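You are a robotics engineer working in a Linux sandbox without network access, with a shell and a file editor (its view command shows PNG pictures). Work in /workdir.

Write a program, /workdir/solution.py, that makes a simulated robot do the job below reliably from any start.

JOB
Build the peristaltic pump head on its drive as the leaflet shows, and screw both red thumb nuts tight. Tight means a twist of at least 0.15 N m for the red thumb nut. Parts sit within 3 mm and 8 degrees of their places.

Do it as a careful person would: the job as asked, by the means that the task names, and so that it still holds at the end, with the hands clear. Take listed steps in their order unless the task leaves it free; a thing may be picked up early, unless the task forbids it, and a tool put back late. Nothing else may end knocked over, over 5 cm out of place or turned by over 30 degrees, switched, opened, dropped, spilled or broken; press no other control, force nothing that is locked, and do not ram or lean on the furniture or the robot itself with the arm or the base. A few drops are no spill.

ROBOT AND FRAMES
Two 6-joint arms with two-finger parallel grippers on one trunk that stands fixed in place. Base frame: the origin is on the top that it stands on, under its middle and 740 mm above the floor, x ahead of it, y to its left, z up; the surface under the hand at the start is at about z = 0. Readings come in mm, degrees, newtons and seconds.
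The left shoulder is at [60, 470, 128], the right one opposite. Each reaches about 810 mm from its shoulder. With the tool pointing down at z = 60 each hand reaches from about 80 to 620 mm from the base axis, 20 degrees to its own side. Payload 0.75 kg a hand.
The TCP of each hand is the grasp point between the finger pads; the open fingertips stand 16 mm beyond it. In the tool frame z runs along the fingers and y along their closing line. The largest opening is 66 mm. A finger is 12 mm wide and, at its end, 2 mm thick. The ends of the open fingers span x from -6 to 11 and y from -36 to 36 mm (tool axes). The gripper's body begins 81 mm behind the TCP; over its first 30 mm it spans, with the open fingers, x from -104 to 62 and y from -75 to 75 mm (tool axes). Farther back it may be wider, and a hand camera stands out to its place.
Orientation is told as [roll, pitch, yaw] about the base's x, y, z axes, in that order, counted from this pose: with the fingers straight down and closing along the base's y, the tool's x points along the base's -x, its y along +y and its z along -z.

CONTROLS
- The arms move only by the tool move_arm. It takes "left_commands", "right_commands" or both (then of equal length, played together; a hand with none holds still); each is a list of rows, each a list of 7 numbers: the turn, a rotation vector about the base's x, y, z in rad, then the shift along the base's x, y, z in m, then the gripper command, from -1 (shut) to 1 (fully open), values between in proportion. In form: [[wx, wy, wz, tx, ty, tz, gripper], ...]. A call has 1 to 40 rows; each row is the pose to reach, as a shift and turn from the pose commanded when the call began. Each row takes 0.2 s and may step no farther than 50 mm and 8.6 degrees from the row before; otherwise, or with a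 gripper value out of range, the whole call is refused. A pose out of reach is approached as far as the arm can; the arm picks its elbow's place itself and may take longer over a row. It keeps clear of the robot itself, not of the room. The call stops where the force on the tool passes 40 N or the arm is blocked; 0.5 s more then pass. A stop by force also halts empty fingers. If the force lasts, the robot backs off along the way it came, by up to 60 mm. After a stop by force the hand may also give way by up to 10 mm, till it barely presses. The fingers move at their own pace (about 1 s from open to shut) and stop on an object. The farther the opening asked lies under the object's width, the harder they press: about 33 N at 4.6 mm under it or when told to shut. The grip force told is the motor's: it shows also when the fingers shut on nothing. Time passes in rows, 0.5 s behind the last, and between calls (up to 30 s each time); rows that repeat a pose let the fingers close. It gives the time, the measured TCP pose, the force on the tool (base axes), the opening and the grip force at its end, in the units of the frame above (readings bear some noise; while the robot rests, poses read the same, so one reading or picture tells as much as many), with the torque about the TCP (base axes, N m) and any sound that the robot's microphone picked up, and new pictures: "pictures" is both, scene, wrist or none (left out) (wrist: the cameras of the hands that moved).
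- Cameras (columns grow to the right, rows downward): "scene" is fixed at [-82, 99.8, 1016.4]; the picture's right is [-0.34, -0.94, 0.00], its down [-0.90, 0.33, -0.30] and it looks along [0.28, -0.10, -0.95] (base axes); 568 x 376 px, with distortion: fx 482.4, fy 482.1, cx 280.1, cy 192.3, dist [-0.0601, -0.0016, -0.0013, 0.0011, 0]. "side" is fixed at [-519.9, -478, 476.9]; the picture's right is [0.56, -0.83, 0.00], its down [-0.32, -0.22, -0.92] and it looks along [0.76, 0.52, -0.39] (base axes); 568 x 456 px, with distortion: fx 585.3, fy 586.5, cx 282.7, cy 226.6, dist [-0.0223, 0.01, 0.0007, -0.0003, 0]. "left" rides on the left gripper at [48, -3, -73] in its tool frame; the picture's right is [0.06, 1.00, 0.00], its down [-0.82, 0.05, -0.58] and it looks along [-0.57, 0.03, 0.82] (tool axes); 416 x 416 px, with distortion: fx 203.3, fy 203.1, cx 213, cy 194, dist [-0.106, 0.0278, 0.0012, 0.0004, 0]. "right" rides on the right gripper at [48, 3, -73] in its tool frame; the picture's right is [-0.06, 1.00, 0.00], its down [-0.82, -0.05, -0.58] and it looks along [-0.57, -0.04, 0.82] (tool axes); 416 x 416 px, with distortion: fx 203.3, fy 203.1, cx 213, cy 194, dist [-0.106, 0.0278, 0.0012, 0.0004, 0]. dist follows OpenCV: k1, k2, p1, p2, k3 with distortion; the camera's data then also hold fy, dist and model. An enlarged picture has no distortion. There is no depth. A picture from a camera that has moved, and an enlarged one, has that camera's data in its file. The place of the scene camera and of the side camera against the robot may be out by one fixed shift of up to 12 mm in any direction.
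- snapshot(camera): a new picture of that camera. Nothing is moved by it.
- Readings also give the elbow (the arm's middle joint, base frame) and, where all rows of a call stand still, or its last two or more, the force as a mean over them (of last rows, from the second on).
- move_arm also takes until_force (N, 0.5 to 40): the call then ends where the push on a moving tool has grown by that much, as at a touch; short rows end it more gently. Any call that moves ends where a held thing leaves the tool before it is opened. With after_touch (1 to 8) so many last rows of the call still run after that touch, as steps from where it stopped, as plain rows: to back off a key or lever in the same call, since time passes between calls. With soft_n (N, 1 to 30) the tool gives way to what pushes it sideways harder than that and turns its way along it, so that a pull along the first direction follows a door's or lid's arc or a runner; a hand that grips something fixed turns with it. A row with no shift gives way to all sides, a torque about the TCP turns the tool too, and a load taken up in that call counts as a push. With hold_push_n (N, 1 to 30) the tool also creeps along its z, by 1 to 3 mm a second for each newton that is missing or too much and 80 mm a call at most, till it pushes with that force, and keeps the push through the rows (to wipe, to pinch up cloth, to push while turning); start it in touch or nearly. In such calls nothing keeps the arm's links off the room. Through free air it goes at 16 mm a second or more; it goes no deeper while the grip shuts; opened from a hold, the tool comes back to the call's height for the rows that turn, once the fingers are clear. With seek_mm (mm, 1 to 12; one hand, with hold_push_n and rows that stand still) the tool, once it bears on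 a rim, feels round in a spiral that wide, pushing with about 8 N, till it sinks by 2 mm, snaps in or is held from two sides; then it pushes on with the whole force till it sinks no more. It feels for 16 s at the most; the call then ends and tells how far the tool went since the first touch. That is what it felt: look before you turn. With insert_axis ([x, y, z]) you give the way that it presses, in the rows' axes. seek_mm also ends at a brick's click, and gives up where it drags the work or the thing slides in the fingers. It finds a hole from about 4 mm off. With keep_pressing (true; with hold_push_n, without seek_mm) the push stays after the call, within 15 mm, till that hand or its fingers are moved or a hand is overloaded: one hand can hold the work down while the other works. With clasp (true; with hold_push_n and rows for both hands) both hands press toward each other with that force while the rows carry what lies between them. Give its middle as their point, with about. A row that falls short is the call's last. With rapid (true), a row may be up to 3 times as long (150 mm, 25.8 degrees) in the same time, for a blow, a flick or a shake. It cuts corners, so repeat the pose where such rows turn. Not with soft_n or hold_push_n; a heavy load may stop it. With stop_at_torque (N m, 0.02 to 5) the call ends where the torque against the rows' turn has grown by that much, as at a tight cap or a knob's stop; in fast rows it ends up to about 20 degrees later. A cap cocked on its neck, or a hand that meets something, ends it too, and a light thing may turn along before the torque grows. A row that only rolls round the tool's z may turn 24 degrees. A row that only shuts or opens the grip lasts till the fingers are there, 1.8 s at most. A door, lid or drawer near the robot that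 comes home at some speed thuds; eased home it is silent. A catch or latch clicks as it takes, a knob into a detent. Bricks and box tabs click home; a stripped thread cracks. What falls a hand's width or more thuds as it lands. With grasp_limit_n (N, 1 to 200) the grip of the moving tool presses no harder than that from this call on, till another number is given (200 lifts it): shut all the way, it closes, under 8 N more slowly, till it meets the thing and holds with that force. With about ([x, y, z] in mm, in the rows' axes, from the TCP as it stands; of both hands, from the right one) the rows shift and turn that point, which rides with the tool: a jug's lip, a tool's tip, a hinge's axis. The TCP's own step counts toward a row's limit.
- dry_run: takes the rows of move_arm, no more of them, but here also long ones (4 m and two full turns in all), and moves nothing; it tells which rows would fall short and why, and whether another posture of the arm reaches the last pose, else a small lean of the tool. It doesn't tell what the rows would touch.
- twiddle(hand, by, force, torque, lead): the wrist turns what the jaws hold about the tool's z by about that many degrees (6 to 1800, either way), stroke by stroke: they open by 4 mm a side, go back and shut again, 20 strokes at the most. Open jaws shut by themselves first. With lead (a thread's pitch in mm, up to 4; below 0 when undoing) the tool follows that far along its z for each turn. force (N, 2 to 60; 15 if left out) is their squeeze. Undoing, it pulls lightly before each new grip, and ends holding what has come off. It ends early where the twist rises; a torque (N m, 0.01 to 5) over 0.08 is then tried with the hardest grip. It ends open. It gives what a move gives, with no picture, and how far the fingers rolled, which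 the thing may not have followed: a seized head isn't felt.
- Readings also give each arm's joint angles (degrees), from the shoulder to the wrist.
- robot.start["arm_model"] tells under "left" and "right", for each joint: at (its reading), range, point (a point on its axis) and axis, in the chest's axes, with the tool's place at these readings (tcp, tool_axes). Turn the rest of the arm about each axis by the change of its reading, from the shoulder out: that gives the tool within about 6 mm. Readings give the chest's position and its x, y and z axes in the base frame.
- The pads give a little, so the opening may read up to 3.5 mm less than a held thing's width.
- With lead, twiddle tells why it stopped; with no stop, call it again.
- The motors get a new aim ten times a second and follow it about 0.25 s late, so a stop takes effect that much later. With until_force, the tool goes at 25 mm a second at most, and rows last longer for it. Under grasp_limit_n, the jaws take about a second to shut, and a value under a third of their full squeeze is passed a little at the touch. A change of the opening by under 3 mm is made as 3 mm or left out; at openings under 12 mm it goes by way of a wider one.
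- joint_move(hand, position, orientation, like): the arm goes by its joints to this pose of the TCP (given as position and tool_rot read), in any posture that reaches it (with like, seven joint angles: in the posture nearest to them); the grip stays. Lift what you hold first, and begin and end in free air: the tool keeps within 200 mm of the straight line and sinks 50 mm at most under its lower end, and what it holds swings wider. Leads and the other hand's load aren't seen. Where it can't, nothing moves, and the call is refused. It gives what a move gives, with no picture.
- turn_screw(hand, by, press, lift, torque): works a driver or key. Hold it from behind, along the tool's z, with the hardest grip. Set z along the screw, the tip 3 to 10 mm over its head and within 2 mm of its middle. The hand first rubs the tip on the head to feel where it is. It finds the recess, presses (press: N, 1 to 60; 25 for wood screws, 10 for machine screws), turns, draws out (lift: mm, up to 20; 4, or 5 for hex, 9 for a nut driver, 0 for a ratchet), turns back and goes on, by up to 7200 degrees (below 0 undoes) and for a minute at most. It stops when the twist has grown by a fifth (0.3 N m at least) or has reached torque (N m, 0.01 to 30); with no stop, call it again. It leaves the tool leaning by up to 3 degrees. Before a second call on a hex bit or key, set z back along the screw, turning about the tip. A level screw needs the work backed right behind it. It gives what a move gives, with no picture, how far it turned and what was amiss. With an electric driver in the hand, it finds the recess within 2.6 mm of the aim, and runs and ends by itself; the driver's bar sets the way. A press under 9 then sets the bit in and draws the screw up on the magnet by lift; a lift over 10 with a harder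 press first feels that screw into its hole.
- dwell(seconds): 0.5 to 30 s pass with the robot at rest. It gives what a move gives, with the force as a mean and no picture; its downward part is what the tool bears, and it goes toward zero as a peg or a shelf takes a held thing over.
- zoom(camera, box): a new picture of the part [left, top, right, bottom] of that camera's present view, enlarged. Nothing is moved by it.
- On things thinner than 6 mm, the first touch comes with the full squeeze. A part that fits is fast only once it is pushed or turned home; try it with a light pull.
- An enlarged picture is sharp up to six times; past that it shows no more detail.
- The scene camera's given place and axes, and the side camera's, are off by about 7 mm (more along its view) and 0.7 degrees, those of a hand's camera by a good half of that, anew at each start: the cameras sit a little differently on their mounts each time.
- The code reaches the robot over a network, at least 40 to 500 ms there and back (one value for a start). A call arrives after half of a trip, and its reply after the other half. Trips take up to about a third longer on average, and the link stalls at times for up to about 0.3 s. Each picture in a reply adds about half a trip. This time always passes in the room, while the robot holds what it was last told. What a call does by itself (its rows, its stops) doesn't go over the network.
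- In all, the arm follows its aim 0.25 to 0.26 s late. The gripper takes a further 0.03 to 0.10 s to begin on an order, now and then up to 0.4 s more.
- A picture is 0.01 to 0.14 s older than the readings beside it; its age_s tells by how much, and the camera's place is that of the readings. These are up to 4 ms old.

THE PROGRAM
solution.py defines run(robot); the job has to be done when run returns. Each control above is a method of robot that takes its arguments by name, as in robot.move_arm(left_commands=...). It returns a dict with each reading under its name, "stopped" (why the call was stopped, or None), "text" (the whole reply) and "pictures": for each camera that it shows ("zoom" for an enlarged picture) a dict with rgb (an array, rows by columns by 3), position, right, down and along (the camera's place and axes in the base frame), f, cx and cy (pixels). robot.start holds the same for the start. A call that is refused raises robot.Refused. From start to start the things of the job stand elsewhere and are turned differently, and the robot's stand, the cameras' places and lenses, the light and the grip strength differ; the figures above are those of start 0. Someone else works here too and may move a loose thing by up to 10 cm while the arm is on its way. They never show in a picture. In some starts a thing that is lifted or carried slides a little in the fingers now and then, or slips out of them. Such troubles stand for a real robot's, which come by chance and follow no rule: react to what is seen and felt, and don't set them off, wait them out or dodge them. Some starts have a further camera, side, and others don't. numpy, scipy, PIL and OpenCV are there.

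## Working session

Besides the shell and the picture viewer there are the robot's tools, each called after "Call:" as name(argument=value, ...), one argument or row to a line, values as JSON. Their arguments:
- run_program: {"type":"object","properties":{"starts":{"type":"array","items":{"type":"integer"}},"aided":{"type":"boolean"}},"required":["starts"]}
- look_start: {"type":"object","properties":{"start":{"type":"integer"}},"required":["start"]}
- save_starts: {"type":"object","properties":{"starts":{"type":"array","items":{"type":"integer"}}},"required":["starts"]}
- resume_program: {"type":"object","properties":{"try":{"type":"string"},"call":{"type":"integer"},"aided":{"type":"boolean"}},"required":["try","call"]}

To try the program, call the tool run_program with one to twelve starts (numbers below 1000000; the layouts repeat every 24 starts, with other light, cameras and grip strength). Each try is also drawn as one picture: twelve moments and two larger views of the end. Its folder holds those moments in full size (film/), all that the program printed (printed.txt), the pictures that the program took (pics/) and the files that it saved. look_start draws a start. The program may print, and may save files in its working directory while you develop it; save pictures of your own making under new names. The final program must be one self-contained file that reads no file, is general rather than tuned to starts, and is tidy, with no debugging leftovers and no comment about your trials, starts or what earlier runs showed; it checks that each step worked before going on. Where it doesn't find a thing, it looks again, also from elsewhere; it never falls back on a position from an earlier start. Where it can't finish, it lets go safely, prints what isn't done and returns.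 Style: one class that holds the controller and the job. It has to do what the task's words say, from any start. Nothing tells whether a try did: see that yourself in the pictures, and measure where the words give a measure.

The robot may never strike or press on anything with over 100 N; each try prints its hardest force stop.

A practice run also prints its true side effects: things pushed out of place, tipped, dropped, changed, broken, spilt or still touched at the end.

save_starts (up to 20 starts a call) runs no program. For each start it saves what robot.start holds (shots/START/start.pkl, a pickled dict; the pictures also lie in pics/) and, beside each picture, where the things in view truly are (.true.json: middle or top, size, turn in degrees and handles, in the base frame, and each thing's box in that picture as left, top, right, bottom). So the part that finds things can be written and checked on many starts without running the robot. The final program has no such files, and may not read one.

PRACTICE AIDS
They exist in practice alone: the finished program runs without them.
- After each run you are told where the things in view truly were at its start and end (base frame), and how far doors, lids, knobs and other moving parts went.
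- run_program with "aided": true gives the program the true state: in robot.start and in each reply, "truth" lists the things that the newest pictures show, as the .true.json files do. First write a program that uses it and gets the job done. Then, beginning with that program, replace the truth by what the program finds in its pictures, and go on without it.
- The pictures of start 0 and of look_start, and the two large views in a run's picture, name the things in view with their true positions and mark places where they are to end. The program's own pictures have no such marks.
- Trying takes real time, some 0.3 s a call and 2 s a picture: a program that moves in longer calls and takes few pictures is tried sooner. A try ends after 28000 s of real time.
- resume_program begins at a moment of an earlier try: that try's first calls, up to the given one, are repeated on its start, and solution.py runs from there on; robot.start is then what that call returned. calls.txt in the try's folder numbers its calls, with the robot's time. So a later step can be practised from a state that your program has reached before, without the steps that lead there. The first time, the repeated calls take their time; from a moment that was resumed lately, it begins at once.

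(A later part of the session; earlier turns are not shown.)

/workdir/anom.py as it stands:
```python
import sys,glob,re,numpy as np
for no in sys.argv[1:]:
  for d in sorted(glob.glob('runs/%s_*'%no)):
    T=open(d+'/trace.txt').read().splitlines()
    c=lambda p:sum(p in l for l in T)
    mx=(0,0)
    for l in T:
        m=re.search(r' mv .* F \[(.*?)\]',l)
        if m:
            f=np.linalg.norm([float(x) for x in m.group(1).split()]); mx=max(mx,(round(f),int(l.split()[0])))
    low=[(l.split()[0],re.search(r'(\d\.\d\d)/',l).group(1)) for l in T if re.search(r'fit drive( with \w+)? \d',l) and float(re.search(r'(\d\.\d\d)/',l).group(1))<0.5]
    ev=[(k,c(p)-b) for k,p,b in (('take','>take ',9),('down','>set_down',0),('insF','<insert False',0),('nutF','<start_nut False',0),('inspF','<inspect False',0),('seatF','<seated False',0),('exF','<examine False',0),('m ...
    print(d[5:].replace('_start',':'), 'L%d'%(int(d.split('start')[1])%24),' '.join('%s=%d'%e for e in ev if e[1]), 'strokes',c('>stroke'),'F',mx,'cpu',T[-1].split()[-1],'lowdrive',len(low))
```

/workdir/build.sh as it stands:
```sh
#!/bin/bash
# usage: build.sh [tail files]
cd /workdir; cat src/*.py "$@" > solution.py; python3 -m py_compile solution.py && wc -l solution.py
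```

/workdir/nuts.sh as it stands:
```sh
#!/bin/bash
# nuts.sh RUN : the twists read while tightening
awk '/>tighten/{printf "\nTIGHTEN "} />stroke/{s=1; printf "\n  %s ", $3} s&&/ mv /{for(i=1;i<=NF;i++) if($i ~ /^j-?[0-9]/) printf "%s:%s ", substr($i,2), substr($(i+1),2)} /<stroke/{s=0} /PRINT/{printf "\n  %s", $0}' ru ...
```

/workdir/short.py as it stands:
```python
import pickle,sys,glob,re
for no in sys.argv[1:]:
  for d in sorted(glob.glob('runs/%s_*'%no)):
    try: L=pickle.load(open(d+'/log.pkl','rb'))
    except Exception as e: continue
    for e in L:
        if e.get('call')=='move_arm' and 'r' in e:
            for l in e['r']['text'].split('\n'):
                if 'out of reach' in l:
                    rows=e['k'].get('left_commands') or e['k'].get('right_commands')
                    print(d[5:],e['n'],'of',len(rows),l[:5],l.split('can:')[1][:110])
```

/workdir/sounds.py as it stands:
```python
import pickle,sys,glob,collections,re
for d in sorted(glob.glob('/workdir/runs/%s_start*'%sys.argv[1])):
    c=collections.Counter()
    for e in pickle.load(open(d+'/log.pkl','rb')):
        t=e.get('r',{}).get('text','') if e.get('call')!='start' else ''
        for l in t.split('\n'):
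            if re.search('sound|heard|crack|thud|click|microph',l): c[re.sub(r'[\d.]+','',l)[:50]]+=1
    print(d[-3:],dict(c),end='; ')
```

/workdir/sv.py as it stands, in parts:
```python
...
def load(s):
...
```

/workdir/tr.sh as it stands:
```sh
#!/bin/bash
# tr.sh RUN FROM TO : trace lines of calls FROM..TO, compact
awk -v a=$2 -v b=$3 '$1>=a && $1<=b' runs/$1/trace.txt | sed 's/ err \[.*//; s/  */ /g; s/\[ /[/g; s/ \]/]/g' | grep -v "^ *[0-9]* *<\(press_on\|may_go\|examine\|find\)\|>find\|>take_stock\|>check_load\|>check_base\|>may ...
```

```bash
cd /workdir && ./tr.sh 050_start352 0 24 170 | grep -v " fit \|way_for\|fetch"; python3 - <<'E'
import pickle
L=pickle.load(open('runs/050_start352/log.pkl','rb'))
for e in L:
    if e.get('call')=='dry_run': print(e['n'],len(list(e['k'].values())[0]),e['r']['text'][:150].replace('\n',' | '))
E
```

```text
 0 >work
 0 >build
 0 CHECKPOINT 139
 0 >fit_part roller
 0 >take roller[-5.1 -143.9 -2.2] .
 0 >travel L [-2.1 -132.9 62.7] 28.0
 0 route False 21 0.2s
 2 mv 21 went [-249.3 -167.2 -75.] off [3.6 3.4 -0.7 0.5 0.4 1.6] F [1.5 12.1 -1.2] w 27.6 j12 M0.02 
 2 >examine L roller[-5.1 -143.9 -2.2]
 3 >review L [-5.5 -134.6 6.5] roller[-5.6 -134.4 -3.]
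 5 >take roller[-5.6 -134.4 -3.] .
 5 >travel L [0.9 -125.4 61.9] 28.0
 5 route False 4 0.2s
 6 mv 4 went [0.7 3.6 1.1] off [1.2 -0.6 1.1 -0.2 -0. 0.2] F [0.3 8.8 -1.] w 27.6 j31 M0.02 
 6 >examine L roller[-5.6 -134.4 -3.]
 7 >review L [-5.5 -134.7 7.] roller[-5.6 -134.5 -2.5]
 9 >take roller[-5.6 -134.5 -2.5] .
 9 >travel R [-2.7 -143.7 64.1] 26.0
 9 >park L
 9 >travel L [200. 360. 300.] 66.0
 9 route False 26 9.1s
 10 route True 33 13.4s
 12 mv 33 went [198.7 485.8 239.7] off [0.8 -0.2 2.7 -0.2 -0.1 0.4] F [2.6 -2.9 3.4] w 65.5 j10 M0.00 
 12 route False 11 0.1s
 14 mv 11 went [-197.7 221.2 -236.5] off [1.9 2.2 0.4 -0.1 -0.3 0.] F [1.4 -2.8 1.4] w 25.5 j-14 M0.01 
 14 >examine R roller[-5.6 -134.5 -2.5]
 15 >review R [-3.3 -142.2 8.8] roller[-3.2 -142.2 -0.7]
 17 >settle R [-2.6 -145.2 45.7] 1.0
 18 mv 3 went [0.5 -2. -18.3] off [2.3 1.7 0.5 0. 0. 0.2] F [0.7 1. 3.1] w 25.5 j-14 M-0.02 
 19 mv 1 went [-0.8 -0.9 -0.3] off [1.5 0.8 0.2 -0. -0.2 -0.4] F [-0.2 1.3 0.] w 25.5 j-13 M-0.05 
 20 mv 1 went [-1.4 -0.3 -0.2] off [0.1 0.5 -0. -0.1 -0. -0.1] F [0.7 2.2 -2.3] w 25.5 j-12 M0.00 
 20 >press_on R [-4.1 -139.2 22.5] 14
 21 mv 6 went [-1.5 5.9 -23.] off [0.2 0.4 0.1 -0.3 -0.2 -0.1] F [1. 0.1 2.7] w 25.5 j-12 M0.05 14 
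 21 >settle R [-4.1 -139.2 22.5] 1.5
 22 mv 1 went [-1.3 0.5 -0.6] off [-1.3 0.5 -0.6 0.2 0.3 0.2] F [0.8 -0.5 6.] w 14.5 j-13 M-0.01 
 23 mv 4 went [1.5 -1.4 28.1] off [0.4 -0.6 -2.4 -0.3 -0.1 -0.3] F [-0.6 1.6 -4.5] w 14.5 j-12 M-0.03 
 24 >mount R rotor[227.4 36.4 69.5] [[-21. 0. 6.]]
 24 >travel R [226.5 60.9 138.6] None
 24 route False 17 0.2s
1 19 every row is in reach
5 4 left hand would fall short: row 1, 2, 3, 4 (row 1: the arm would meet the robot's body; short by 24.0 mm and 2.0 degrees; no clear posture reaches the
9 4 left hand would fall short: row 3, 4 (row 3: the arm would meet the robot's body; short by 8.0 mm and 0.0 degrees; no clear posture reaches the last p
10 25 left hand would fall short: row 3 (row 3: the arm would meet the robot's body; short by 7.0 mm and 6.0 degrees; another posture of the arm reaches the
11 32 every row is in reach
13 10 every row is in reach
17 4 every row is in reach
25 15 every row is in reach
46 14 every row is in reach
```

```bash
cd /workdir && ./build.sh devtail.py && rm -rf backup/src_ctx12 && cp -r src backup/src_ctx12 && awk 'length>120' src/*.py | wc -l
```

```text
2101 solution.py
0
```

Call:
run_program(
  starts=[360,361,362,363,364,365,366,367,368,369,370,371],
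)

```text
start 360: the program ran to its end; ended at 728 s after 498 calls; force stops 0; side effects: none; picture: runs/051_start360/film.png
truly, at the start (base frame, mm): pump drive middle [170.0, 34.0, 58.0], turned 133.0 degrees; rotor middle [100.0, -216.0, 16.0], turned -48.0 degrees; rotor plate middle [183.0, -220.0, 22.0], turned -82.0 degrees; roller middle [9.0, -228.0, 10.0], turned 84.0 degrees; roller middle [322.0, -139.0, 10.0], turned -126.0 degrees; roller middle [207.0, -308.0, 10.0], turned 178.0 degrees; roller middle [26.0, -78.0, 10.0], turned 92.0 degrees; tube cassette middle [273.0, 300.0, 13.0], turned -115.0 degrees; red thumb nut middle [10.0, 186.0, 7.0], turned 55.0 degrees; red thumb nut middle [252.0, 199.0, 7.0], turned -87.0 degrees; pump head leaflet middle [491.0, 84.0, 133.0], turned -96.0 degrees; rotor rest middle [177.0, -176.0, 9.0], turned -82.0 degrees
truly, at the end (base frame, mm): pump drive middle [170.0, 34.0, 58.0], turned 133.0 degrees; rotor middle [180.0, 44.0, 85.0], turned -46.0 degrees; rotor plate middle [180.0, 45.0, 99.0], turned -47.0 degrees; roller middle [195.0, 59.0, 85.0], turned 22.0 degrees; roller middle [165.0, 30.0, 85.0], turned -129.0 degrees; roller middle [166.0, 59.0, 85.0], turned -93.0 degrees; roller middle [194.0, 29.0, 85.0], turned 102.0 degrees; tube cassette middle [170.0, 35.0, 79.0], turned 133.0 degrees; red thumb nut middle [133.0, 0.0, 99.0], turned 39.0 degrees; red thumb nut middle [180.0, 44.0, 110.0], turned -133.0 degrees; rotor rest middle [177.0, -176.0, 9.0], turned -82.0 degrees
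done 9

start 361: the program ran to its end; ended at 806 s after 504 calls; force stops 0; side effects: none; picture: runs/051_start361/film.png
truly, at the start (base frame, mm): pump drive middle [247.0, -5.0, 58.0], turned 26.0 degrees; rotor middle [215.0, -365.0, 16.0], turned -124.0 degrees; rotor plate middle [202.0, -268.0, 22.0], turned -90.0 degrees; roller middle [90.0, -323.0, 10.0], turned 140.0 degrees; roller middle [283.0, -145.0, 10.0], turned -154.0 degrees; roller middle [116.0, -174.0, 10.0], turned -144.0 degrees; roller middle [94.0, 42.0, 10.0], turned 89.0 degrees; tube cassette middle [259.0, 295.0, 13.0], turned 41.0 degrees; red thumb nut middle [181.0, 175.0, 7.0], turned 104.0 degrees; red thumb nut middle [28.0, 210.0, 7.0], turned -43.0 degrees; pump head leaflet middle [505.0, 72.0, 133.0], turned -90.0 degrees; rotor rest middle [201.0, -224.0, 9.0], turned -90.0 degrees
truly, at the end (base frame, mm): pump drive middle [246.0, -5.0, 58.0], turned 26.0 degrees; rotor middle [252.0, -17.0, 85.0], turned -66.0 degrees; rotor plate middle [253.0, -16.0, 99.0], turned -66.0 degrees; roller middle [244.0, 2.0, 85.0], turned 179.0 degrees; roller middle [271.0, -9.0, 85.0], turned -145.0 degrees; roller middle [261.0, -36.0, 85.0], turned 99.0 degrees; roller middle [233.0, -25.0, 85.0], turned 69.0 degrees; tube cassette middle [246.0, -5.0, 79.0], turned 26.0 degrees; red thumb nut middle [225.0, 41.0, 99.0], turned 15.0 degrees; red thumb nut middle [252.0, -17.0, 110.0], turned -48.0 degrees; rotor rest middle [201.0, -224.0, 9.0], turned -90.0 degrees
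done 9

start 362: the program ran to its end; ended at 677 s after 493 calls; force stops 0; side effects: none; picture: runs/051_start362/film.png
truly, at the start (base frame, mm): pump drive middle [149.0, -66.0, 58.0], turned 94.0 degrees; rotor middle [2.0, 128.0, 16.0], turned 111.0 degrees; rotor plate middle [236.0, 230.0, 22.0], turned 93.0 degrees; roller middle [280.0, -106.0, 10.0], turned -178.0 degrees; roller middle [127.0, 71.0, 10.0], turned 13.0 degrees; roller middle [86.0, 260.0, 10.0], turned 160.0 degrees; roller middle [198.0, 354.0, 10.0], turned -91.0 degrees; tube cassette middle [30.0, -284.0, 13.0], turned 116.0 degrees; red thumb nut middle [319.0, -154.0, 7.0], turned -72.0 degrees; red thumb nut middle [210.0, -340.0, 7.0], turned 115.0 degrees; rotor rest middle [238.0, 186.0, 9.0], turned 93.0 degrees
truly, at the end (base frame, mm): pump drive middle [149.0, -67.0, 58.0], turned 94.0 degrees; rotor middle [163.0, -66.0, 85.0], turned 92.0 degrees; rotor plate middle [163.0, -66.0, 99.0], turned 92.0 degrees; roller middle [162.0, -46.0, 85.0], turned -101.0 degrees; roller middle [184.0, -66.0, 85.0], turned -162.0 degrees; roller middle [164.0, -87.0, 85.0], turned 135.0 degrees; roller middle [142.0, -67.0, 85.0], turned 93.0 degrees; tube cassette middle [150.0, -68.0, 79.0], turned 94.0 degrees; red thumb nut middle [99.0, -71.0, 99.0], turned 132.0 degrees; red thumb nut middle [163.0, -66.0, 110.0], turned -164.0 degrees; rotor rest middle [238.0, 186.0, 9.0], turned 93.0 degrees
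done 9

start 363: the program ran to its end; ended at 686 s after 526 calls; force stops 0; side effects: none; picture: runs/051_start363/film.png
truly, at the start (base frame, mm): pump drive middle [190.0, -8.0, 58.0], turned -91.0 degrees; rotor middle [-39.0, -278.0, 16.0], turned -98.0 degrees; rotor plate middle [204.0, -237.0, 22.0], turned -105.0 degrees; roller middle [-82.0, -62.0, 10.0], turned 116.0 degrees; roller middle [119.0, -237.0, 10.0], turned -113.0 degrees; roller middle [16.0, -77.0, 10.0], turned 163.0 degrees; roller middle [98.0, -279.0, 10.0], turned -123.0 degrees; tube cassette middle [147.0, 216.0, 13.0], turned 133.0 degrees; red thumb nut middle [78.0, -2.0, 7.0], turned -156.0 degrees; red thumb nut middle [-54.0, 141.0, 7.0], turned 25.0 degrees
truly, at the end (base frame, mm): pump drive middle [190.0, -8.0, 58.0], turned -90.0 degrees; rotor middle [176.0, -8.0, 85.0], turned -91.0 degrees; rotor plate middle [176.0, -8.0, 99.0], turned -1.0 degrees; roller middle [176.0, -28.0, 85.0], turned 101.0 degrees; roller middle [155.0, -7.0, 85.0], turned 159.0 degrees; roller middle [197.0, -8.0, 85.0], turned -123.0 degrees; roller middle [176.0, 14.0, 85.0], turned -154.0 degrees; tube cassette middle [189.0, -8.0, 79.0], turned -90.0 degrees; red thumb nut middle [176.0, -8.0, 110.0], turned -81.0 degrees; red thumb nut middle [240.0, -8.0, 99.0], turned -153.0 degrees; rotor rest middle [215.0, -195.0, 9.0], turned -105.0 degrees; pump head leaflet middle [451.0, -56.0, 133.0], turned -86.0 degrees
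done 9

start 364: the program ran to its end; ended at 1042 s after 594 calls; force stops 0; side effects: none; picture: runs/051_start364/film.png
truly, at the start (base frame, mm): pump drive middle [276.0, 93.0, 58.0], turned 1.0 degrees; rotor middle [122.0, -23.0, 24.0], turned -95.0 degrees; rotor plate middle [285.0, -185.0, 22.0], turned -69.0 degrees; roller middle [65.0, -89.0, 10.0], turned 81.0 degrees; roller middle [74.0, -284.0, 10.0], turned 18.0 degrees; roller middle [48.0, -230.0, 10.0], turned -175.0 degrees; roller middle [216.0, -317.0, 10.0], turned 16.0 degrees; tube cassette middle [53.0, 228.0, 13.0], turned 22.0 degrees; red thumb nut middle [158.0, 194.0, 7.0], turned 145.0 degrees; red thumb nut middle [153.0, -18.0, 7.0], turned -81.0 degrees; pump head leaflet middle [476.0, -40.0, 133.0], turned -89.0 degrees; rotor rest middle [269.0, -144.0, 9.0], turned -69.0 degrees
truly, at the end (base frame, mm): pump drive middle [276.0, 93.0, 58.0], turned 1.0 degrees; rotor middle [276.0, 79.0, 85.0], turned 92.0 degrees; rotor plate middle [276.0, 79.0, 99.0], turned -88.0 degrees; roller middle [276.0, 100.0, 85.0], turned -114.0 degrees; roller middle [255.0, 78.0, 85.0], turned -69.0 degrees; tube cassette middle [276.0, 92.0, 79.0], turned 1.0 degrees; red thumb nut middle [275.0, 143.0, 99.0], turned 106.0 degrees; red thumb nut middle [276.0, 79.0, 110.0], turned 71.0 degrees; rotor rest middle [269.0, -144.0, 9.0], turned -69.0 degrees
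done 9

start 365: the program ran to its end; ended at 1126 s after 788 calls; force stops 0; side effects: none; picture: runs/051_start365/film.png
truly, at the start (base frame, mm): pump drive middle [196.0, 77.0, 58.0], turned 177.0 degrees; rotor middle [1.0, -192.0, 16.0], turned 23.0 degrees; rotor plate middle [287.0, -247.0, 22.0], turned -85.0 degrees; roller middle [-20.0, 192.0, 10.0], turned 155.0 degrees; roller middle [71.0, 173.0, 10.0], turned -21.0 degrees; roller middle [188.0, -277.0, 10.0], turned -111.0 degrees; roller middle [268.0, -55.0, 10.0], turned -142.0 degrees; tube cassette middle [134.0, 273.0, 13.0], turned 16.0 degrees; red thumb nut middle [-2.0, 337.0, 7.0], turned -153.0 degrees; red thumb nut middle [6.0, 142.0, 7.0], turned 68.0 degrees; pump head leaflet middle [497.0, 19.0, 133.0], turned -92.0 degrees; rotor rest middle [283.0, -204.0, 9.0], turned -85.0 degrees
truly, at the end (base frame, mm): pump drive middle [196.0, 77.0, 58.0], turned 177.0 degrees; rotor middle [197.0, 91.0, 85.0], turned 177.0 degrees; rotor plate middle [197.0, 92.0, 99.0], turned 87.0 degrees; roller middle [195.0, 71.0, 85.0], turned 95.0 degrees; roller middle [198.0, 112.0, 85.0], turned -56.0 degrees; roller middle [176.0, 92.0, 85.0], turned 35.0 degrees; tube cassette middle [195.0, 77.0, 79.0], turned 177.0 degrees; red thumb nut middle [197.0, 91.0, 110.0], turned -169.0 degrees; red thumb nut middle [193.0, 27.0, 99.0], turned -34.0 degrees; rotor rest middle [283.0, -204.0, 9.0], turned -85.0 degrees
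done 9

start 366: the program ran to its end; ended at 728 s after 536 calls; force stops 0; side effects: none; picture: runs/051_start366/film.png
truly, at the start (base frame, mm): pump drive middle [267.0, 118.0, 58.0], turned -4.0 degrees; rotor middle [15.0, -217.0, 16.0], turned -6.0 degrees; rotor plate middle [163.0, -254.0, 22.0], turned -93.0 degrees; roller middle [119.0, -15.0, 10.0], turned -84.0 degrees; roller middle [112.0, 145.0, 10.0], turned 178.0 degrees; roller middle [239.0, -95.0, 10.0], turned -169.0 degrees; roller middle [284.0, -31.0, 10.0], turned 40.0 degrees; tube cassette middle [133.0, 308.0, 13.0], turned 73.0 degrees; red thumb nut middle [20.0, 308.0, 7.0], turned -103.0 degrees; red thumb nut middle [53.0, 166.0, 7.0], turned -110.0 degrees; pump head leaflet middle [464.0, 8.0, 133.0], turned -90.0 degrees; rotor rest middle [165.0, -210.0, 9.0], turned -93.0 degrees
truly, at the end (base frame, mm): pump drive middle [267.0, 118.0, 58.0], turned -4.0 degrees; rotor middle [266.0, 104.0, 85.0], turned -6.0 degrees; rotor plate middle [266.0, 104.0, 99.0], turned 84.0 degrees; roller middle [246.0, 106.0, 85.0], turned -89.0 degrees; roller middle [268.0, 125.0, 85.0], turned 113.0 degrees; roller middle [287.0, 102.0, 85.0], turned 36.0 degrees; roller middle [264.0, 83.0, 85.0], turned 111.0 degrees; tube cassette middle [267.0, 117.0, 79.0], turned -4.0 degrees; red thumb nut middle [266.0, 104.0, 110.0], turned 102.0 degrees; red thumb nut middle [271.0, 168.0, 99.0], turned -169.0 degrees; rotor rest middle [165.0, -210.0, 9.0], turned -93.0 degrees
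done 9

start 367: the program ran to its end; ended at 735 s after 508 calls; force stops 0; side effects: none; picture: runs/051_start367/film.png
truly, at the start (base frame, mm): pump drive middle [194.0, 60.0, 58.0], turned -90.0 degrees; rotor middle [36.0, -147.0, 16.0], turned -16.0 degrees; rotor plate middle [200.0, -210.0, 22.0], turned -88.0 degrees; roller middle [131.0, -48.0, 10.0], turned 167.0 degrees; roller middle [117.0, -291.0, 10.0], turned 79.0 degrees; roller middle [285.0, -80.0, 10.0], turned -177.0 degrees; roller middle [253.0, -290.0, 10.0], turned -171.0 degrees; tube cassette middle [164.0, 275.0, 13.0], turned -136.0 degrees; red thumb nut middle [53.0, 310.0, 7.0], turned 111.0 degrees; red thumb nut middle [126.0, -85.0, 7.0], turned 79.0 degrees; pump head leaflet middle [442.0, -37.0, 133.0], turned -89.0 degrees; rotor rest middle [198.0, -166.0, 9.0], turned -88.0 degrees
truly, at the end (base frame, mm): pump drive middle [195.0, 61.0, 58.0], turned -89.0 degrees; rotor middle [181.0, 61.0, 85.0], turned 90.0 degrees; rotor plate middle [181.0, 61.0, 99.0], turned -90.0 degrees; roller middle [181.0, 82.0, 85.0], turned 167.0 degrees; roller middle [202.0, 61.0, 85.0], turned 155.0 degrees; roller middle [181.0, 40.0, 85.0], turned -134.0 degrees; roller middle [160.0, 61.0, 85.0], turned -35.0 degrees; tube cassette middle [195.0, 62.0, 79.0], turned -89.0 degrees; red thumb nut middle [181.0, 61.0, 110.0], turned 33.0 degrees; red thumb nut middle [245.0, 62.0, 99.0], turned 84.0 degrees; rotor rest middle [198.0, -166.0, 9.0], turned -88.0 degrees
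done 9

start 368: the program ran to its end; ended at 837 s after 567 calls; force stops 0; side effects: none; picture: runs/051_start368/film.png
truly, at the start (base frame, mm): pump drive middle [225.0, 49.0, 58.0], turned -9.0 degrees; rotor middle [129.0, -98.0, 25.0], turned 28.0 degrees; rotor plate middle [183.0, -194.0, 22.0], turned -84.0 degrees; roller middle [38.0, -108.0, 10.0], turned 14.0 degrees; roller middle [326.0, -281.0, 10.0], turned 90.0 degrees; roller middle [97.0, -318.0, 10.0], turned 171.0 degrees; roller middle [278.0, -243.0, 10.0], turned -168.0 degrees; tube cassette middle [105.0, 238.0, 13.0], turned -174.0 degrees; red thumb nut middle [20.0, 141.0, 7.0], turned 86.0 degrees; red thumb nut middle [191.0, 229.0, 7.0], turned -144.0 degrees; pump head leaflet middle [425.0, 42.0, 133.0], turned -90.0 degrees; rotor rest middle [178.0, -151.0, 9.0], turned -84.0 degrees
truly, at the end (base frame, mm): pump drive middle [225.0, 49.0, 58.0], turned -9.0 degrees; rotor middle [223.0, 35.0, 85.0], turned 78.0 degrees; rotor plate middle [223.0, 35.0, 99.0], turned -102.0 degrees; roller middle [218.0, 15.0, 85.0], turned 17.0 degrees; roller middle [243.0, 31.0, 85.0], turned -131.0 degrees; roller middle [227.0, 56.0, 85.0], turned 66.0 degrees; roller middle [202.0, 40.0, 85.0], turned -26.0 degrees; tube cassette middle [225.0, 48.0, 79.0], turned -9.0 degrees; red thumb nut middle [222.0, 35.0, 110.0], turned -29.0 degrees; red thumb nut middle [232.0, 98.0, 99.0], turned 168.0 degrees; rotor rest middle [178.0, -151.0, 9.0], turned -84.0 degrees; pump head leaflet middle [425.0, 42.0, 133.0], turned -90.0 degrees
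done 9

start 369: the program ran to its end; ended at 920 s after 562 calls; force stops 0; side effects: none; picture: runs/051_start369/film.png
truly, at the start (base frame, mm): pump drive middle [214.0, 60.0, 58.0], turned 124.0 degrees; rotor middle [190.0, -161.0, 16.0], turned -4.0 degrees; rotor plate middle [274.0, -227.0, 22.0], turned -84.0 degrees; roller middle [92.0, -249.0, 10.0], turned 167.0 degrees; roller middle [238.0, -331.0, 10.0], turned -111.0 degrees; roller middle [85.0, -179.0, 10.0], turned -103.0 degrees; roller middle [131.0, -122.0, 10.0], turned -155.0 degrees; tube cassette middle [120.0, 270.0, 13.0], turned -82.0 degrees; red thumb nut middle [231.0, 291.0, 7.0], turned -58.0 degrees; red thumb nut middle [-9.0, 160.0, 7.0], turned 116.0 degrees; pump head leaflet middle [453.0, 100.0, 133.0], turned -85.0 degrees; rotor rest middle [269.0, -183.0, 9.0], turned -84.0 degrees
truly, at the end (base frame, mm): pump drive middle [213.0, 60.0, 58.0], turned 124.0 degrees; rotor middle [225.0, 68.0, 85.0], turned -58.0 degrees; rotor plate middle [225.0, 68.0, 99.0], turned -58.0 degrees; roller middle [243.0, 79.0, 85.0], turned 126.0 degrees; roller middle [214.0, 86.0, 85.0], turned -133.0 degrees; roller middle [236.0, 51.0, 85.0], turned 109.0 degrees; roller middle [207.0, 57.0, 85.0], turned -171.0 degrees; tube cassette middle [214.0, 60.0, 79.0], turned 124.0 degrees; red thumb nut middle [172.0, 32.0, 99.0], turned 162.0 degrees; red thumb nut middle [225.0, 68.0, 110.0], turned 58.0 degrees; rotor rest middle [269.0, -183.0, 9.0], turned -84.0 degrees; pump head leaflet middle [453.0, 100.0, 133.0], turned -85.0 degrees
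done 9

start 370: the program ran to its end; ended at 983 s after 639 calls; force stops 0; side effects: none; picture: runs/051_start370/film.png
truly, at the start (base frame, mm): pump drive middle [223.0, 10.0, 58.0], turned -103.0 degrees; rotor middle [251.0, -346.0, 25.0], turned 170.0 degrees; rotor plate middle [173.0, -223.0, 22.0], turned -90.0 degrees; roller middle [286.0, -349.0, 10.0], turned -43.0 degrees; roller middle [35.0, -267.0, 10.0], turned -26.0 degrees; roller middle [115.0, -325.0, 10.0], turned 44.0 degrees; roller middle [4.0, -105.0, 10.0], turned 86.0 degrees; tube cassette middle [100.0, 218.0, 13.0], turned 87.0 degrees; red thumb nut middle [250.0, 193.0, 7.0], turned 175.0 degrees; red thumb nut middle [6.0, 125.0, 7.0], turned -179.0 degrees; rotor rest middle [173.0, -179.0, 9.0], turned -90.0 degrees
truly, at the end (base frame, mm): pump drive middle [225.0, 12.0, 58.0], turned -101.0 degrees; rotor middle [211.0, 15.0, 85.0], turned 169.0 degrees; rotor plate middle [211.0, 15.0, 99.0], turned -101.0 degrees; roller middle [215.0, 36.0, 85.0], turned 36.0 degrees; roller middle [231.0, 11.0, 85.0], turned 172.0 degrees; roller middle [207.0, -5.0, 85.0], turned 64.0 degrees; roller middle [191.0, 19.0, 85.0], turned -165.0 degrees; tube cassette middle [224.0, 13.0, 79.0], turned -101.0 degrees; red thumb nut middle [211.0, 15.0, 110.0], turned 104.0 degrees; red thumb nut middle [274.0, 2.0, 99.0], turned 156.0 degrees; rotor rest middle [173.0, -179.0, 9.0], turned -90.0 degrees
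done 9

start 371: the program ran to its end; ended at 841 s after 538 calls; force stops 0; side effects: none; picture: runs/051_start371/film.png
truly, at the start (base frame, mm): pump drive middle [190.0, 75.0, 58.0], turned 0.0 degrees; rotor middle [-17.0, -157.0, 16.0], turned 179.0 degrees; rotor plate middle [253.0, -218.0, 22.0], turned -103.0 degrees; roller middle [108.0, -148.0, 10.0], turned -52.0 degrees; roller middle [130.0, -55.0, 10.0], turned 82.0 degrees; roller middle [298.0, -324.0, 10.0], turned 179.0 degrees; roller middle [2.0, -253.0, 10.0], turned 94.0 degrees; tube cassette middle [99.0, 281.0, 13.0], turned -172.0 degrees; red thumb nut middle [188.0, 189.0, 7.0], turned 32.0 degrees; red thumb nut middle [297.0, 315.0, 7.0], turned -158.0 degrees; pump head leaflet middle [463.0, 137.0, 133.0], turned -89.0 degrees; rotor rest middle [263.0, -175.0, 9.0], turned -103.0 degrees
truly, at the end (base frame, mm): pump drive middle [190.0, 75.0, 58.0], turned 1.0 degrees; rotor middle [190.0, 61.0, 85.0], turned 1.0 degrees; rotor plate middle [190.0, 61.0, 99.0], turned -89.0 degrees; roller middle [190.0, 40.0, 85.0], turned -23.0 degrees; roller middle [170.0, 61.0, 85.0], turned 141.0 degrees; roller middle [211.0, 61.0, 85.0], turned 151.0 degrees; roller middle [190.0, 82.0, 85.0], turned 81.0 degrees; tube cassette middle [190.0, 74.0, 79.0], turned 1.0 degrees; red thumb nut middle [190.0, 125.0, 99.0], turned 10.0 degrees; red thumb nut middle [190.0, 61.0, 110.0], turned 158.0 degrees; rotor rest middle [263.0, -175.0, 9.0], turned -103.0 degrees; pump head leaflet middle [463.0, 137.0, 133.0], turned -89.0 degrees
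done 9
```

```bash
cd /workdir; python3 anom.py 051; python3 short.py 051; python3 sounds.py 051 | head -30; python3 - <<'E'
import pickle,glob
for d in sorted(glob.glob('runs/051_*')):
    L=pickle.load(open(d+'/log.pkl','rb'))
    for e in L:
        if e.get('call')=='dry_run' and 'every row' not in e['r']['text']: print(d[5:],e['n'],len(list(e['k'].values())[0]),e['r']['text'][:130].replace('\n',' | '))
E
```

```text
051:360 L0 face=1 go=1 strokes 14 F (16, 208) cpu 56 lowdrive 0
051:361 L1 nutF=1 strokes 14 F (18, 362) cpu 53 lowdrive 0
051:362 L2 insF=1 strokes 14 F (28, 270) cpu 67 lowdrive 0
051:363 L3 insF=1 strokes 15 F (18, 150) cpu 75 lowdrive 0
051:364 L4 take=4 down=2 insF=2 exF=1 face=3 go=3 strokes 14 F (35, 355) cpu 241 lowdrive 0
051:365 L5 take=5 down=3 nutF=1 mayF=2 strokes 28 F (18, 289) cpu 205 lowdrive 0
051:366 L6 take=1 down=1 strokes 17 F (17, 279) cpu 89 lowdrive 0
051:367 L7 take=1 exF=1 face=1 go=1 strokes 16 F (15, 70) cpu 66 lowdrive 0
051:368 L8 take=1 down=1 face=1 go=3 strokes 18 F (17, 156) cpu 174 lowdrive 0
051:369 L9 take=2 down=2 strokes 14 F (20, 327) cpu 179 lowdrive 0
051:370 L10 nutF=1 seatF=1 face=3 go=4 strokes 24 F (17, 224) cpu 66 lowdrive 0
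051:371 L11  strokes 19 F (17, 61) cpu 96 lowdrive 0
051_start362 235 of 27 right  row 24 (row 24: the arm would meet the robot's body; short by 10.0 mm and 0.0 degrees)
360 {}; 361 {}; 362 {}; 363 {}; 364 {}; 365 {}; 366 {}; 367 {}; 368 {}; 369 {}; 370 {}; 371 {}; 051_start365 498 4 left hand would fall short: row 4 (row 4: the arm would meet the robot's body; short by 3.0 mm and 0.0 degrees; no clear posture r
051_start365 502 4 left hand would fall short: row 2, 3, 4 (row 2: the arm would meet the robot's body; short by 10.0 mm and 0.0 degrees; no clear po
```

```bash
cd /workdir && ./tr.sh 051_start364 343 372 170 | grep -v "way_for\|fetch"; echo; ./tr.sh 051_start362 262 280 170 | grep -v "way_for\|fetch"
```

```text
343 mv 1 went [-1.6 -0.6 -0.8] off [-0.6 -0.4 -0.8 0. 0.2 0.4] F [5.2 -7. -0.6] w 23.4 j30 M0.00 
344 mv 1 went [0.7 0.7 -0.4] off [0.1 0.3 -1.1 0.2 -0. 0.1] F [4.3 -6.4 -1.8] w 23.4 j31 M0.01 
344 <line_up [272.7 140.5 88.5]
344 >insert L [272.7 140.5 88.5]
344 >settle L [272.7 140.5 128.] 0.7 .
344 >press_on L [272.7 140.5 119.] 18
345 mv 3 went [-0.5 -0. -9.2] off [-0.4 0.1 -0.2 -0.1 -0. 0.] F [1.4 -0.7 2.4] w 23.4 j31 M0.00 18 
345 >press_on L [272.7 140.5 105.5] 18
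346 mv 4 went [0.2 0.1 -10.8] off [-0.2 0.3 2.6 -0.1 -0.2 -0.] F [-0.9 2.7 7.5] w 23.4 j31 M-0.11 18 
347 mv 1 went [0.1 0. -0.1] off [-0.1 0.3 2.5 -0.1 -0.2 -0.] F [-1. 4.1 9.2] w 23.4 j31 M-0.03 18 
348 mv 1 went [0. 0.1 -0.2] off [-0.1 0.4 2.3 -0. -0.2 -0.] F [-1.2 3.7 9.5] w 23.4 j31 M-0.06 18 
349 mv 1 went [-0. -0. -0.1] off [-0.1 0.4 2.2 -0. -0.2 -0.] F [-0.4 3.3 9.8] w 23.4 j31 M-0.03 18 
349 >settle L [272.7 140.5 105.5] 0.7 .
350 mv 1 went [0.2 -0.2 -0.2] off [0.1 0.1 1.9 -0.1 -0.2 -0.1] F [-1.2 3.9 10.9] w 23.4 j31 M-0.04 
350 >press_on L [272.7 140.5 96.5] 18
351 mv 3 went [-0. -0.1 -11.9] off [0.1 0. -0.9 0.3 0.1 -0.] F [-0.2 2.2 7.] w 23.4 j31 M-0.06 18 
351 >press_on L [272.7 140.5 87.5] 18
352 mv 3 went [0. 0.3 -2.4] off [0.1 0.3 5.6 -0.1 -0. 0.] F [-0.9 3.1 21.5] w 23.4 j31 M0.00 18 
353 mv 2 went [-0. 0.1 -0.3] off [0.1 0.4 5.3 -0.3 -0.2 -0.1] F [-3.1 5.7 24.6] w 23.4 j31 M-0.03 18 
354 mv 2 went [-0. -0.1 -0.2] off [0.1 0.2 5.1 -0.4 -0.3 -0.1] F [-3.5 8.5 29.6] w 23.4 j31 M-0.09 18 
355 mv 2 went [-0. -0. -0.5] off [0.1 0.2 4.6 -0.4 -0.4 -0.1] F [-5.6 10. 33.5] w 23.4 j31 M-0.19 18 
355 <insert False
356 mv 7 went [-0.5 0.6 24.1] off [-0.4 0.8 -16.7 0.7 0.6 -0.1] F [1.4 -1.5 -5.4] w 23.4 j31 M0.02 
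356 >line_up L drive with plate[274.1 82.6 -0.4] [0. 0. 66.] 40.5
357 fit cassette 0.60/42 at [-59.2 -0.1 21.1] yaw 99.2 tilt 179.6 d [-0.2 -0. -0.5 -0.1 0.3 -0.6]
357 fit cassette* 0.85/52 at [-59.3 -0.1 16.8] yaw 90.1 tilt 175.4 d [-0.3 -0. -4.8 -0.1 -4. 0.1]
358 fit drive with plate 0.81/158 at [274. 82.8 -0.5] yaw 1.1 tilt 0.5 d [-0.1 0.2 -0.1 -0.1 0.1 0.]
358 >settle L [272.7 139.8 128.1] 0.6 .
359 mv 2 went [-0.1 -2.1 9.2] off [-0.6 -0.6 -2.6 0.4 0.3 0.2] F [-3.9 7.2 -3.4] w 23.4 j29 M-0.01 
360 mv 1 went [0.8 0.6 1.2] off [0.2 0.1 -1.5 0.3 0.3 0.2] F [0.3 1.1 -6.5] w 23.4 j29 M0.03 
361 fit cassette 0.97/59 at [-59.4 -0.1 16.8] yaw 89.4 tilt 175.3 d [-0. 0. 0. -0. -0.1 -0.]
362 fit drive with plate 0.82/182 at [274.1 82.6 -0.3] yaw 1.1 tilt 0.4 d [0.1 -0.2 0.2 -0.1 -0.1 -0.]
362 >settle L [272.7 139.7 128.3] 0.6 .
363 mv 1 went [0.1 -0.4 1.] off [0.3 -0.2 -0.8 0.1 0.2 0.] F [5.2 -6.4 -2.3] w 23.4 j29 M0.02 
363 <line_up [272.7 139.7 87.8]
363 >insert L [272.7 139.7 87.8]
363 >settle L [272.7 139.7 127.3] 0.7 .
363 >press_on L [272.7 139.7 118.3] 18
364 mv 3 went [-0.6 0.1 -7.4] off [-0.2 -0.3 2. -0.1 -0.2 -0.2] F [3.5 -3. 1.1] w 23.4 j29 M-0.01 18 
365 mv 1 went [0.1 0. -2.4] off [-0.1 -0.2 -0.4 0. 0.1 0.3] F [-0.3 3.2 -0.2] w 23.4 j29 M0.01 18 
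365 >press_on L [272.7 139.7 104.8] 18
366 mv 4 went [0.2 0. -11.7] off [0.1 -0.2 1.4 0.2 -0. 0.] F [0.1 0.2 2.6] w 23.4 j29 M0.02 18 
367 mv 1 went [0.1 0. -1.2] off [0.2 -0.2 0.2 -0. 0.3 0.] F [1.4 -1.6 2.6] w 23.4 j29 M-0.01 18 
367 >settle L [272.7 139.7 104.8] 0.7 .
367 >press_on L [272.7 139.7 95.8] 18
368 mv 3 went [-0.3 0.2 -9.] off [-0. 0.1 0.2 -0. 0.1 -0.1] F [1.8 -0.4 1.4] w 23.4 j29 M0.02 18 
368 >press_on L [272.7 139.7 86.8] 18
369 mv 3 went [0. -0.4 -7.8] off [-0. -0.3 1.4 -0. -0.1 -0.2] F [1.2 1.3 6.4] w 23.4 j29 M-0.01 18 
370 mv 1 went [-0. 0.3 -0.7] off [-0.1 0. 0.7 -0.1 -0.1 -0.2] F [0.7 -0.1 14.6] w 23.4 j29 M-0.14 18 
370 <insert True
370 >let_go L 45.0
371 mv 1 went [0.7 -0.2 -0.7] off [0.7 -0.2 -0.7 -0. -0.2 0.6] F [0. -0.2 2.6] w 38.2 j28 M-0.01 
372 mv 5 went [0.2 -1. 44.6] off [0.2 -1. -0.4 -0.1 -0.2 0.2] F [-0.3 -0.4 -4.4] w 38.2 j29 M0.02 
372 <let_go cassette[273.6 82.1 65.6]
372 >inspect L cassette[273.6 82.1 65.6] drive with plate[274.1 82.6 -0.3] [[0. 0. 66.]]
372 >seated L cassette[273.6 82.1 65.6] [273.8 82.1 65.7] 36.5

262 mv 1 went [-0. 0. -0.3] off [0.2 0.7 1.8 0.3 -0.2 -0.1] F [-0.9 -0.7 7.4] w 23.2 j73 M-0.03 18 
263 mv 1 went [-0.3 -0.2 -0.] off [-0.1 0.5 1.8 0.3 -0.2 -0.1] F [-0.5 2.4 7.2] w 23.2 j73 M0.03 18 
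264 mv 1 went [0. -0.4 -0.2] off [-0.1 0.1 1.6 0.2 -0.1 0.1] F [-0.1 0.5 5.9] w 23.2 j73 M0.07 18 
264 >settle R [112.8 -70.9 105.4] 0.7 .
264 >press_on R [112.8 -70.9 96.4] 18
265 mv 3 went [-0. -0. -4.8] off [-0.1 0.1 5.8 0.5 -0.1 0.3] F [0. -1.4 11.] w 23.2 j73 M0.07 18 
266 mv 2 went [0. -0.2 -6.6] off [-0.1 -0.1 -0.8 -0.1 0.2 0.2] F [0.4 -1.1 6.2] w 23.2 j73 M0.16 18 
266 >press_on R [112.8 -70.9 87.4] 18
267 mv 3 went [0.2 0.2 -2.8] off [0.1 0.1 5.4 0. 0.1 0.2] F [-1.1 -5.3 18.1] w 23.2 j73 M0.11 18 
268 mv 2 went [-0.2 0. -0.7] off [-0.1 0.1 4.8 0.1 -0. 0.1] F [-0.7 -8.5 24.5] w 23.2 j73 M0.12 18 
269 mv 2 went [-0. -0. -0.5] off [-0.1 0.1 4.3 0.2 0. 0.1] F [-1. -11.5 23.7] w 23.2 j73 M0.11 18 
270 mv 2 went [0.2 -0.1 -0.6] off [0.1 0. 3.7 0.3 0. 0.1] F [-1.3 -12.2 25.] w 23.2 j73 M0.13 18 
270 <insert False
271 mv 7 went [-0.4 0.8 29.] off [-0.3 0.8 -12.8 -0.6 0.2 -0.3] F [-0.6 -0.3 -6.1] w 23.2 j73 M-0.04 
271 >line_up R drive with plate[172.1 -67.2 -0.3] [0. 0. 66.] 40.5
272 fit cassette 0.56/40 at [-61. 0.1 21.] yaw -104.7 tilt 179.7 d [-0.3 -0. -0.4 -0.2 0.6 0.8]
272 fit cassette* 1.00/58 at [-61.3 0.1 16.] yaw 84.5 tilt 174.9 d [-0.5 -0.1 -5.4 -0.2 -4.5 0.1]
273 fit drive with plate 0.71/140 at [171.4 -66.5 -0.5] yaw 94.2 tilt 1.2 d [-0.7 0.7 -0.2 0.4 0.6 -0.1]
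273 >settle R [113.9 -70.8 128.6] 0.6 .
274 mv 2 went [1.6 -1.4 5.7] off [0.1 -0.7 -2.7 -0.3 -0. -0.3] F [-0.1 1.4 -5.4] w 23.2 j69 M-0.03 
275 mv 1 went [0.3 0.4 2.2] off [0.5 -0.4 -0.4 -0.2 0. -0.1] F [-0.4 0.4 -5.4] w 23.2 j69 M-0.01 
276 mv 1 went [-0.3 1.9 1.3] off [0.1 1.5 0.8 0.5 -0. 0.1] F [1.5 4.6 -1.8] w 23.2 j69 M0.01 
277 mv 1 went [-0.3 -3. -2.] off [-0.2 -1.4 -1.2 -0.2 -0. 0.1] F [1. 7.3 -0.6] w 23.2 j69 M-0.02 
278 mv 1 went [-0.3 0.1 0.3] off [-0.4 -1.3 -0.9 -0.3 0.2 -0.2] F [-0.4 -0.6 -4.7] w 23.2 j69 M0.01 
279 mv 1 went [0.8 0.3 0.4] off [0.4 -1. -0.5 -0.1 -0.1 0.] F [-0.4 -2.8 -3.7] w 23.2 j69 M0.00 
280 fit cassette 1.00/59 at [-61.3 0. 16.1] yaw 83.0 tilt 175.1 d [-0. -0. 0.2 -0.1 0.1 0.]
```

```bash
cd /workdir && ./nuts.sh 051_start365 | cut -c1-200 | head -70; ./nuts.sh 051_start370 | cut -c1-200 | head -50
```

```text
TIGHTEN 
  L -143:.02 157:.04 
  L -143:.06 157:.06 
  L -143:.05 156:.02 
  L -142:.02 157:.01 
  L -142:.03 157:.05 
  L -143:.06 -20:.04 1:.01 23:.00 44:.02 66:.02 88:.01 110:.02 132:.05 155:.03 
  L -142:.02 -121:.01 -98:.05 -76:.03 -55:.08 -33:.05 -11:.03 11:.03 32:.21 38:.13 45:.06 
  L -145:.26 -139:.18 -133:.15 
  L -142:.22 -136:.19 -130:.14 
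  L -149:.17 -143:.22 -137:.22 -131:.15 
  L -140:.24 -135:.27 -128:.13 
TIGHTEN 
  L -140:.07 159:.05 
  L -140:.06 159:.04 
  L -140:.04 159:.02 
  L -142:.08 159:.02 
  L -140:.06 159:.05 
  L -140:.05 154:.07 159:.04 
  L -141:.02 -119:.05 -97:.04 -75:-.02 -54:.04 -32:-.01 -10:.00 12:.06 34:.14 40:.16 46:.21 52:.19 58:.21 
  L -141:.13 -135:.15 -129:.22 -123:.23 -118:.24 -111:.16 
  L -141:.13 -135:.07 -129:.20 -123:.26 -117:.24 -111:.12 
  L -140:.12 -90:.19 -84:.20 -78:.17 -72:.12 
  L -142:.11 -120:.28 -114:.14 -108:.14 
  L -147:.25 -141:.18 -135:.11 
  L -145:.20 -139:.11 -132:.07 
  L -142:.16 -136:.15 -130:.20 -124:.22 -119:.24 -113:.21 -107:.12 
  L -145:.24 -139:.13 -133:.11 
  L -143:.19 -137:.13 -131:.17 -125:.23 -119:.23 -113:.15 
  L -142:.16 -136:.08 -130:.13 -124:.30 -118:.20 


TIGHTEN 
  L -142:.03 158:-.01 
  L -141:.05 158:.03 
  L -141:.02 158:.02 
  L -142:.05 158:.02 
  L -141:.06 -119:.05 -97:.06 -76:.06 -54:.05 -32:.01 -10:.03 12:.03 34:-.01 56:.03 78:.01 99:.01 121:.05 143:.04 159:.04 
  L -140:.04 -118:.02 -96:.04 -74:.03 -53:-.01 -30:.02 -9:.03 13:.02 35:.04 57:.05 79:.02 101:.04 123:.06 145:.05 159:.07 
  L -141:.04 -120:.02 -98:.06 -76:.06 -54:.11 -33:.19 -27:.19 -21:.21 -15:.15 
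  L -144:.25 -138:.20 -132:.15 
  L -142:.24 -136:.19 -130:.14 
  L -148:.24 -143:.25 -137:.23 -130:.18 -124:.10 
  L -144:.21 -138:.24 -132:.17 -125:.12 
  L -145:.24 -139:.23 -133:.20 -126:.11 
  L -146:.17 -140:.29 -134:.18 
  L -144:.26 -138:.26 -132:.25 -126:.11 
TIGHTEN 
  L -149:.02 150:.04 
  L -150:.07 150:.04 
  L -150:.05 150:.04 
  L -149:.03 150:.03 
  L -149:.00 151:.05 
  L -150:.02 150:.03 
  L -150:.08 -72:.03 -50:.03 -29:.01 -7:.00 15:.04 37:.01 59:.08 80:.21 86:.23 92:.21 99:.10 
  L -151:.26 -144:.16 -138:.16 
  L -147:.16 -141:.16 -135:.10 
  L -144:.15 -139:.14 -133:.11 -127:.28 -122:.24 -116:.17 
```

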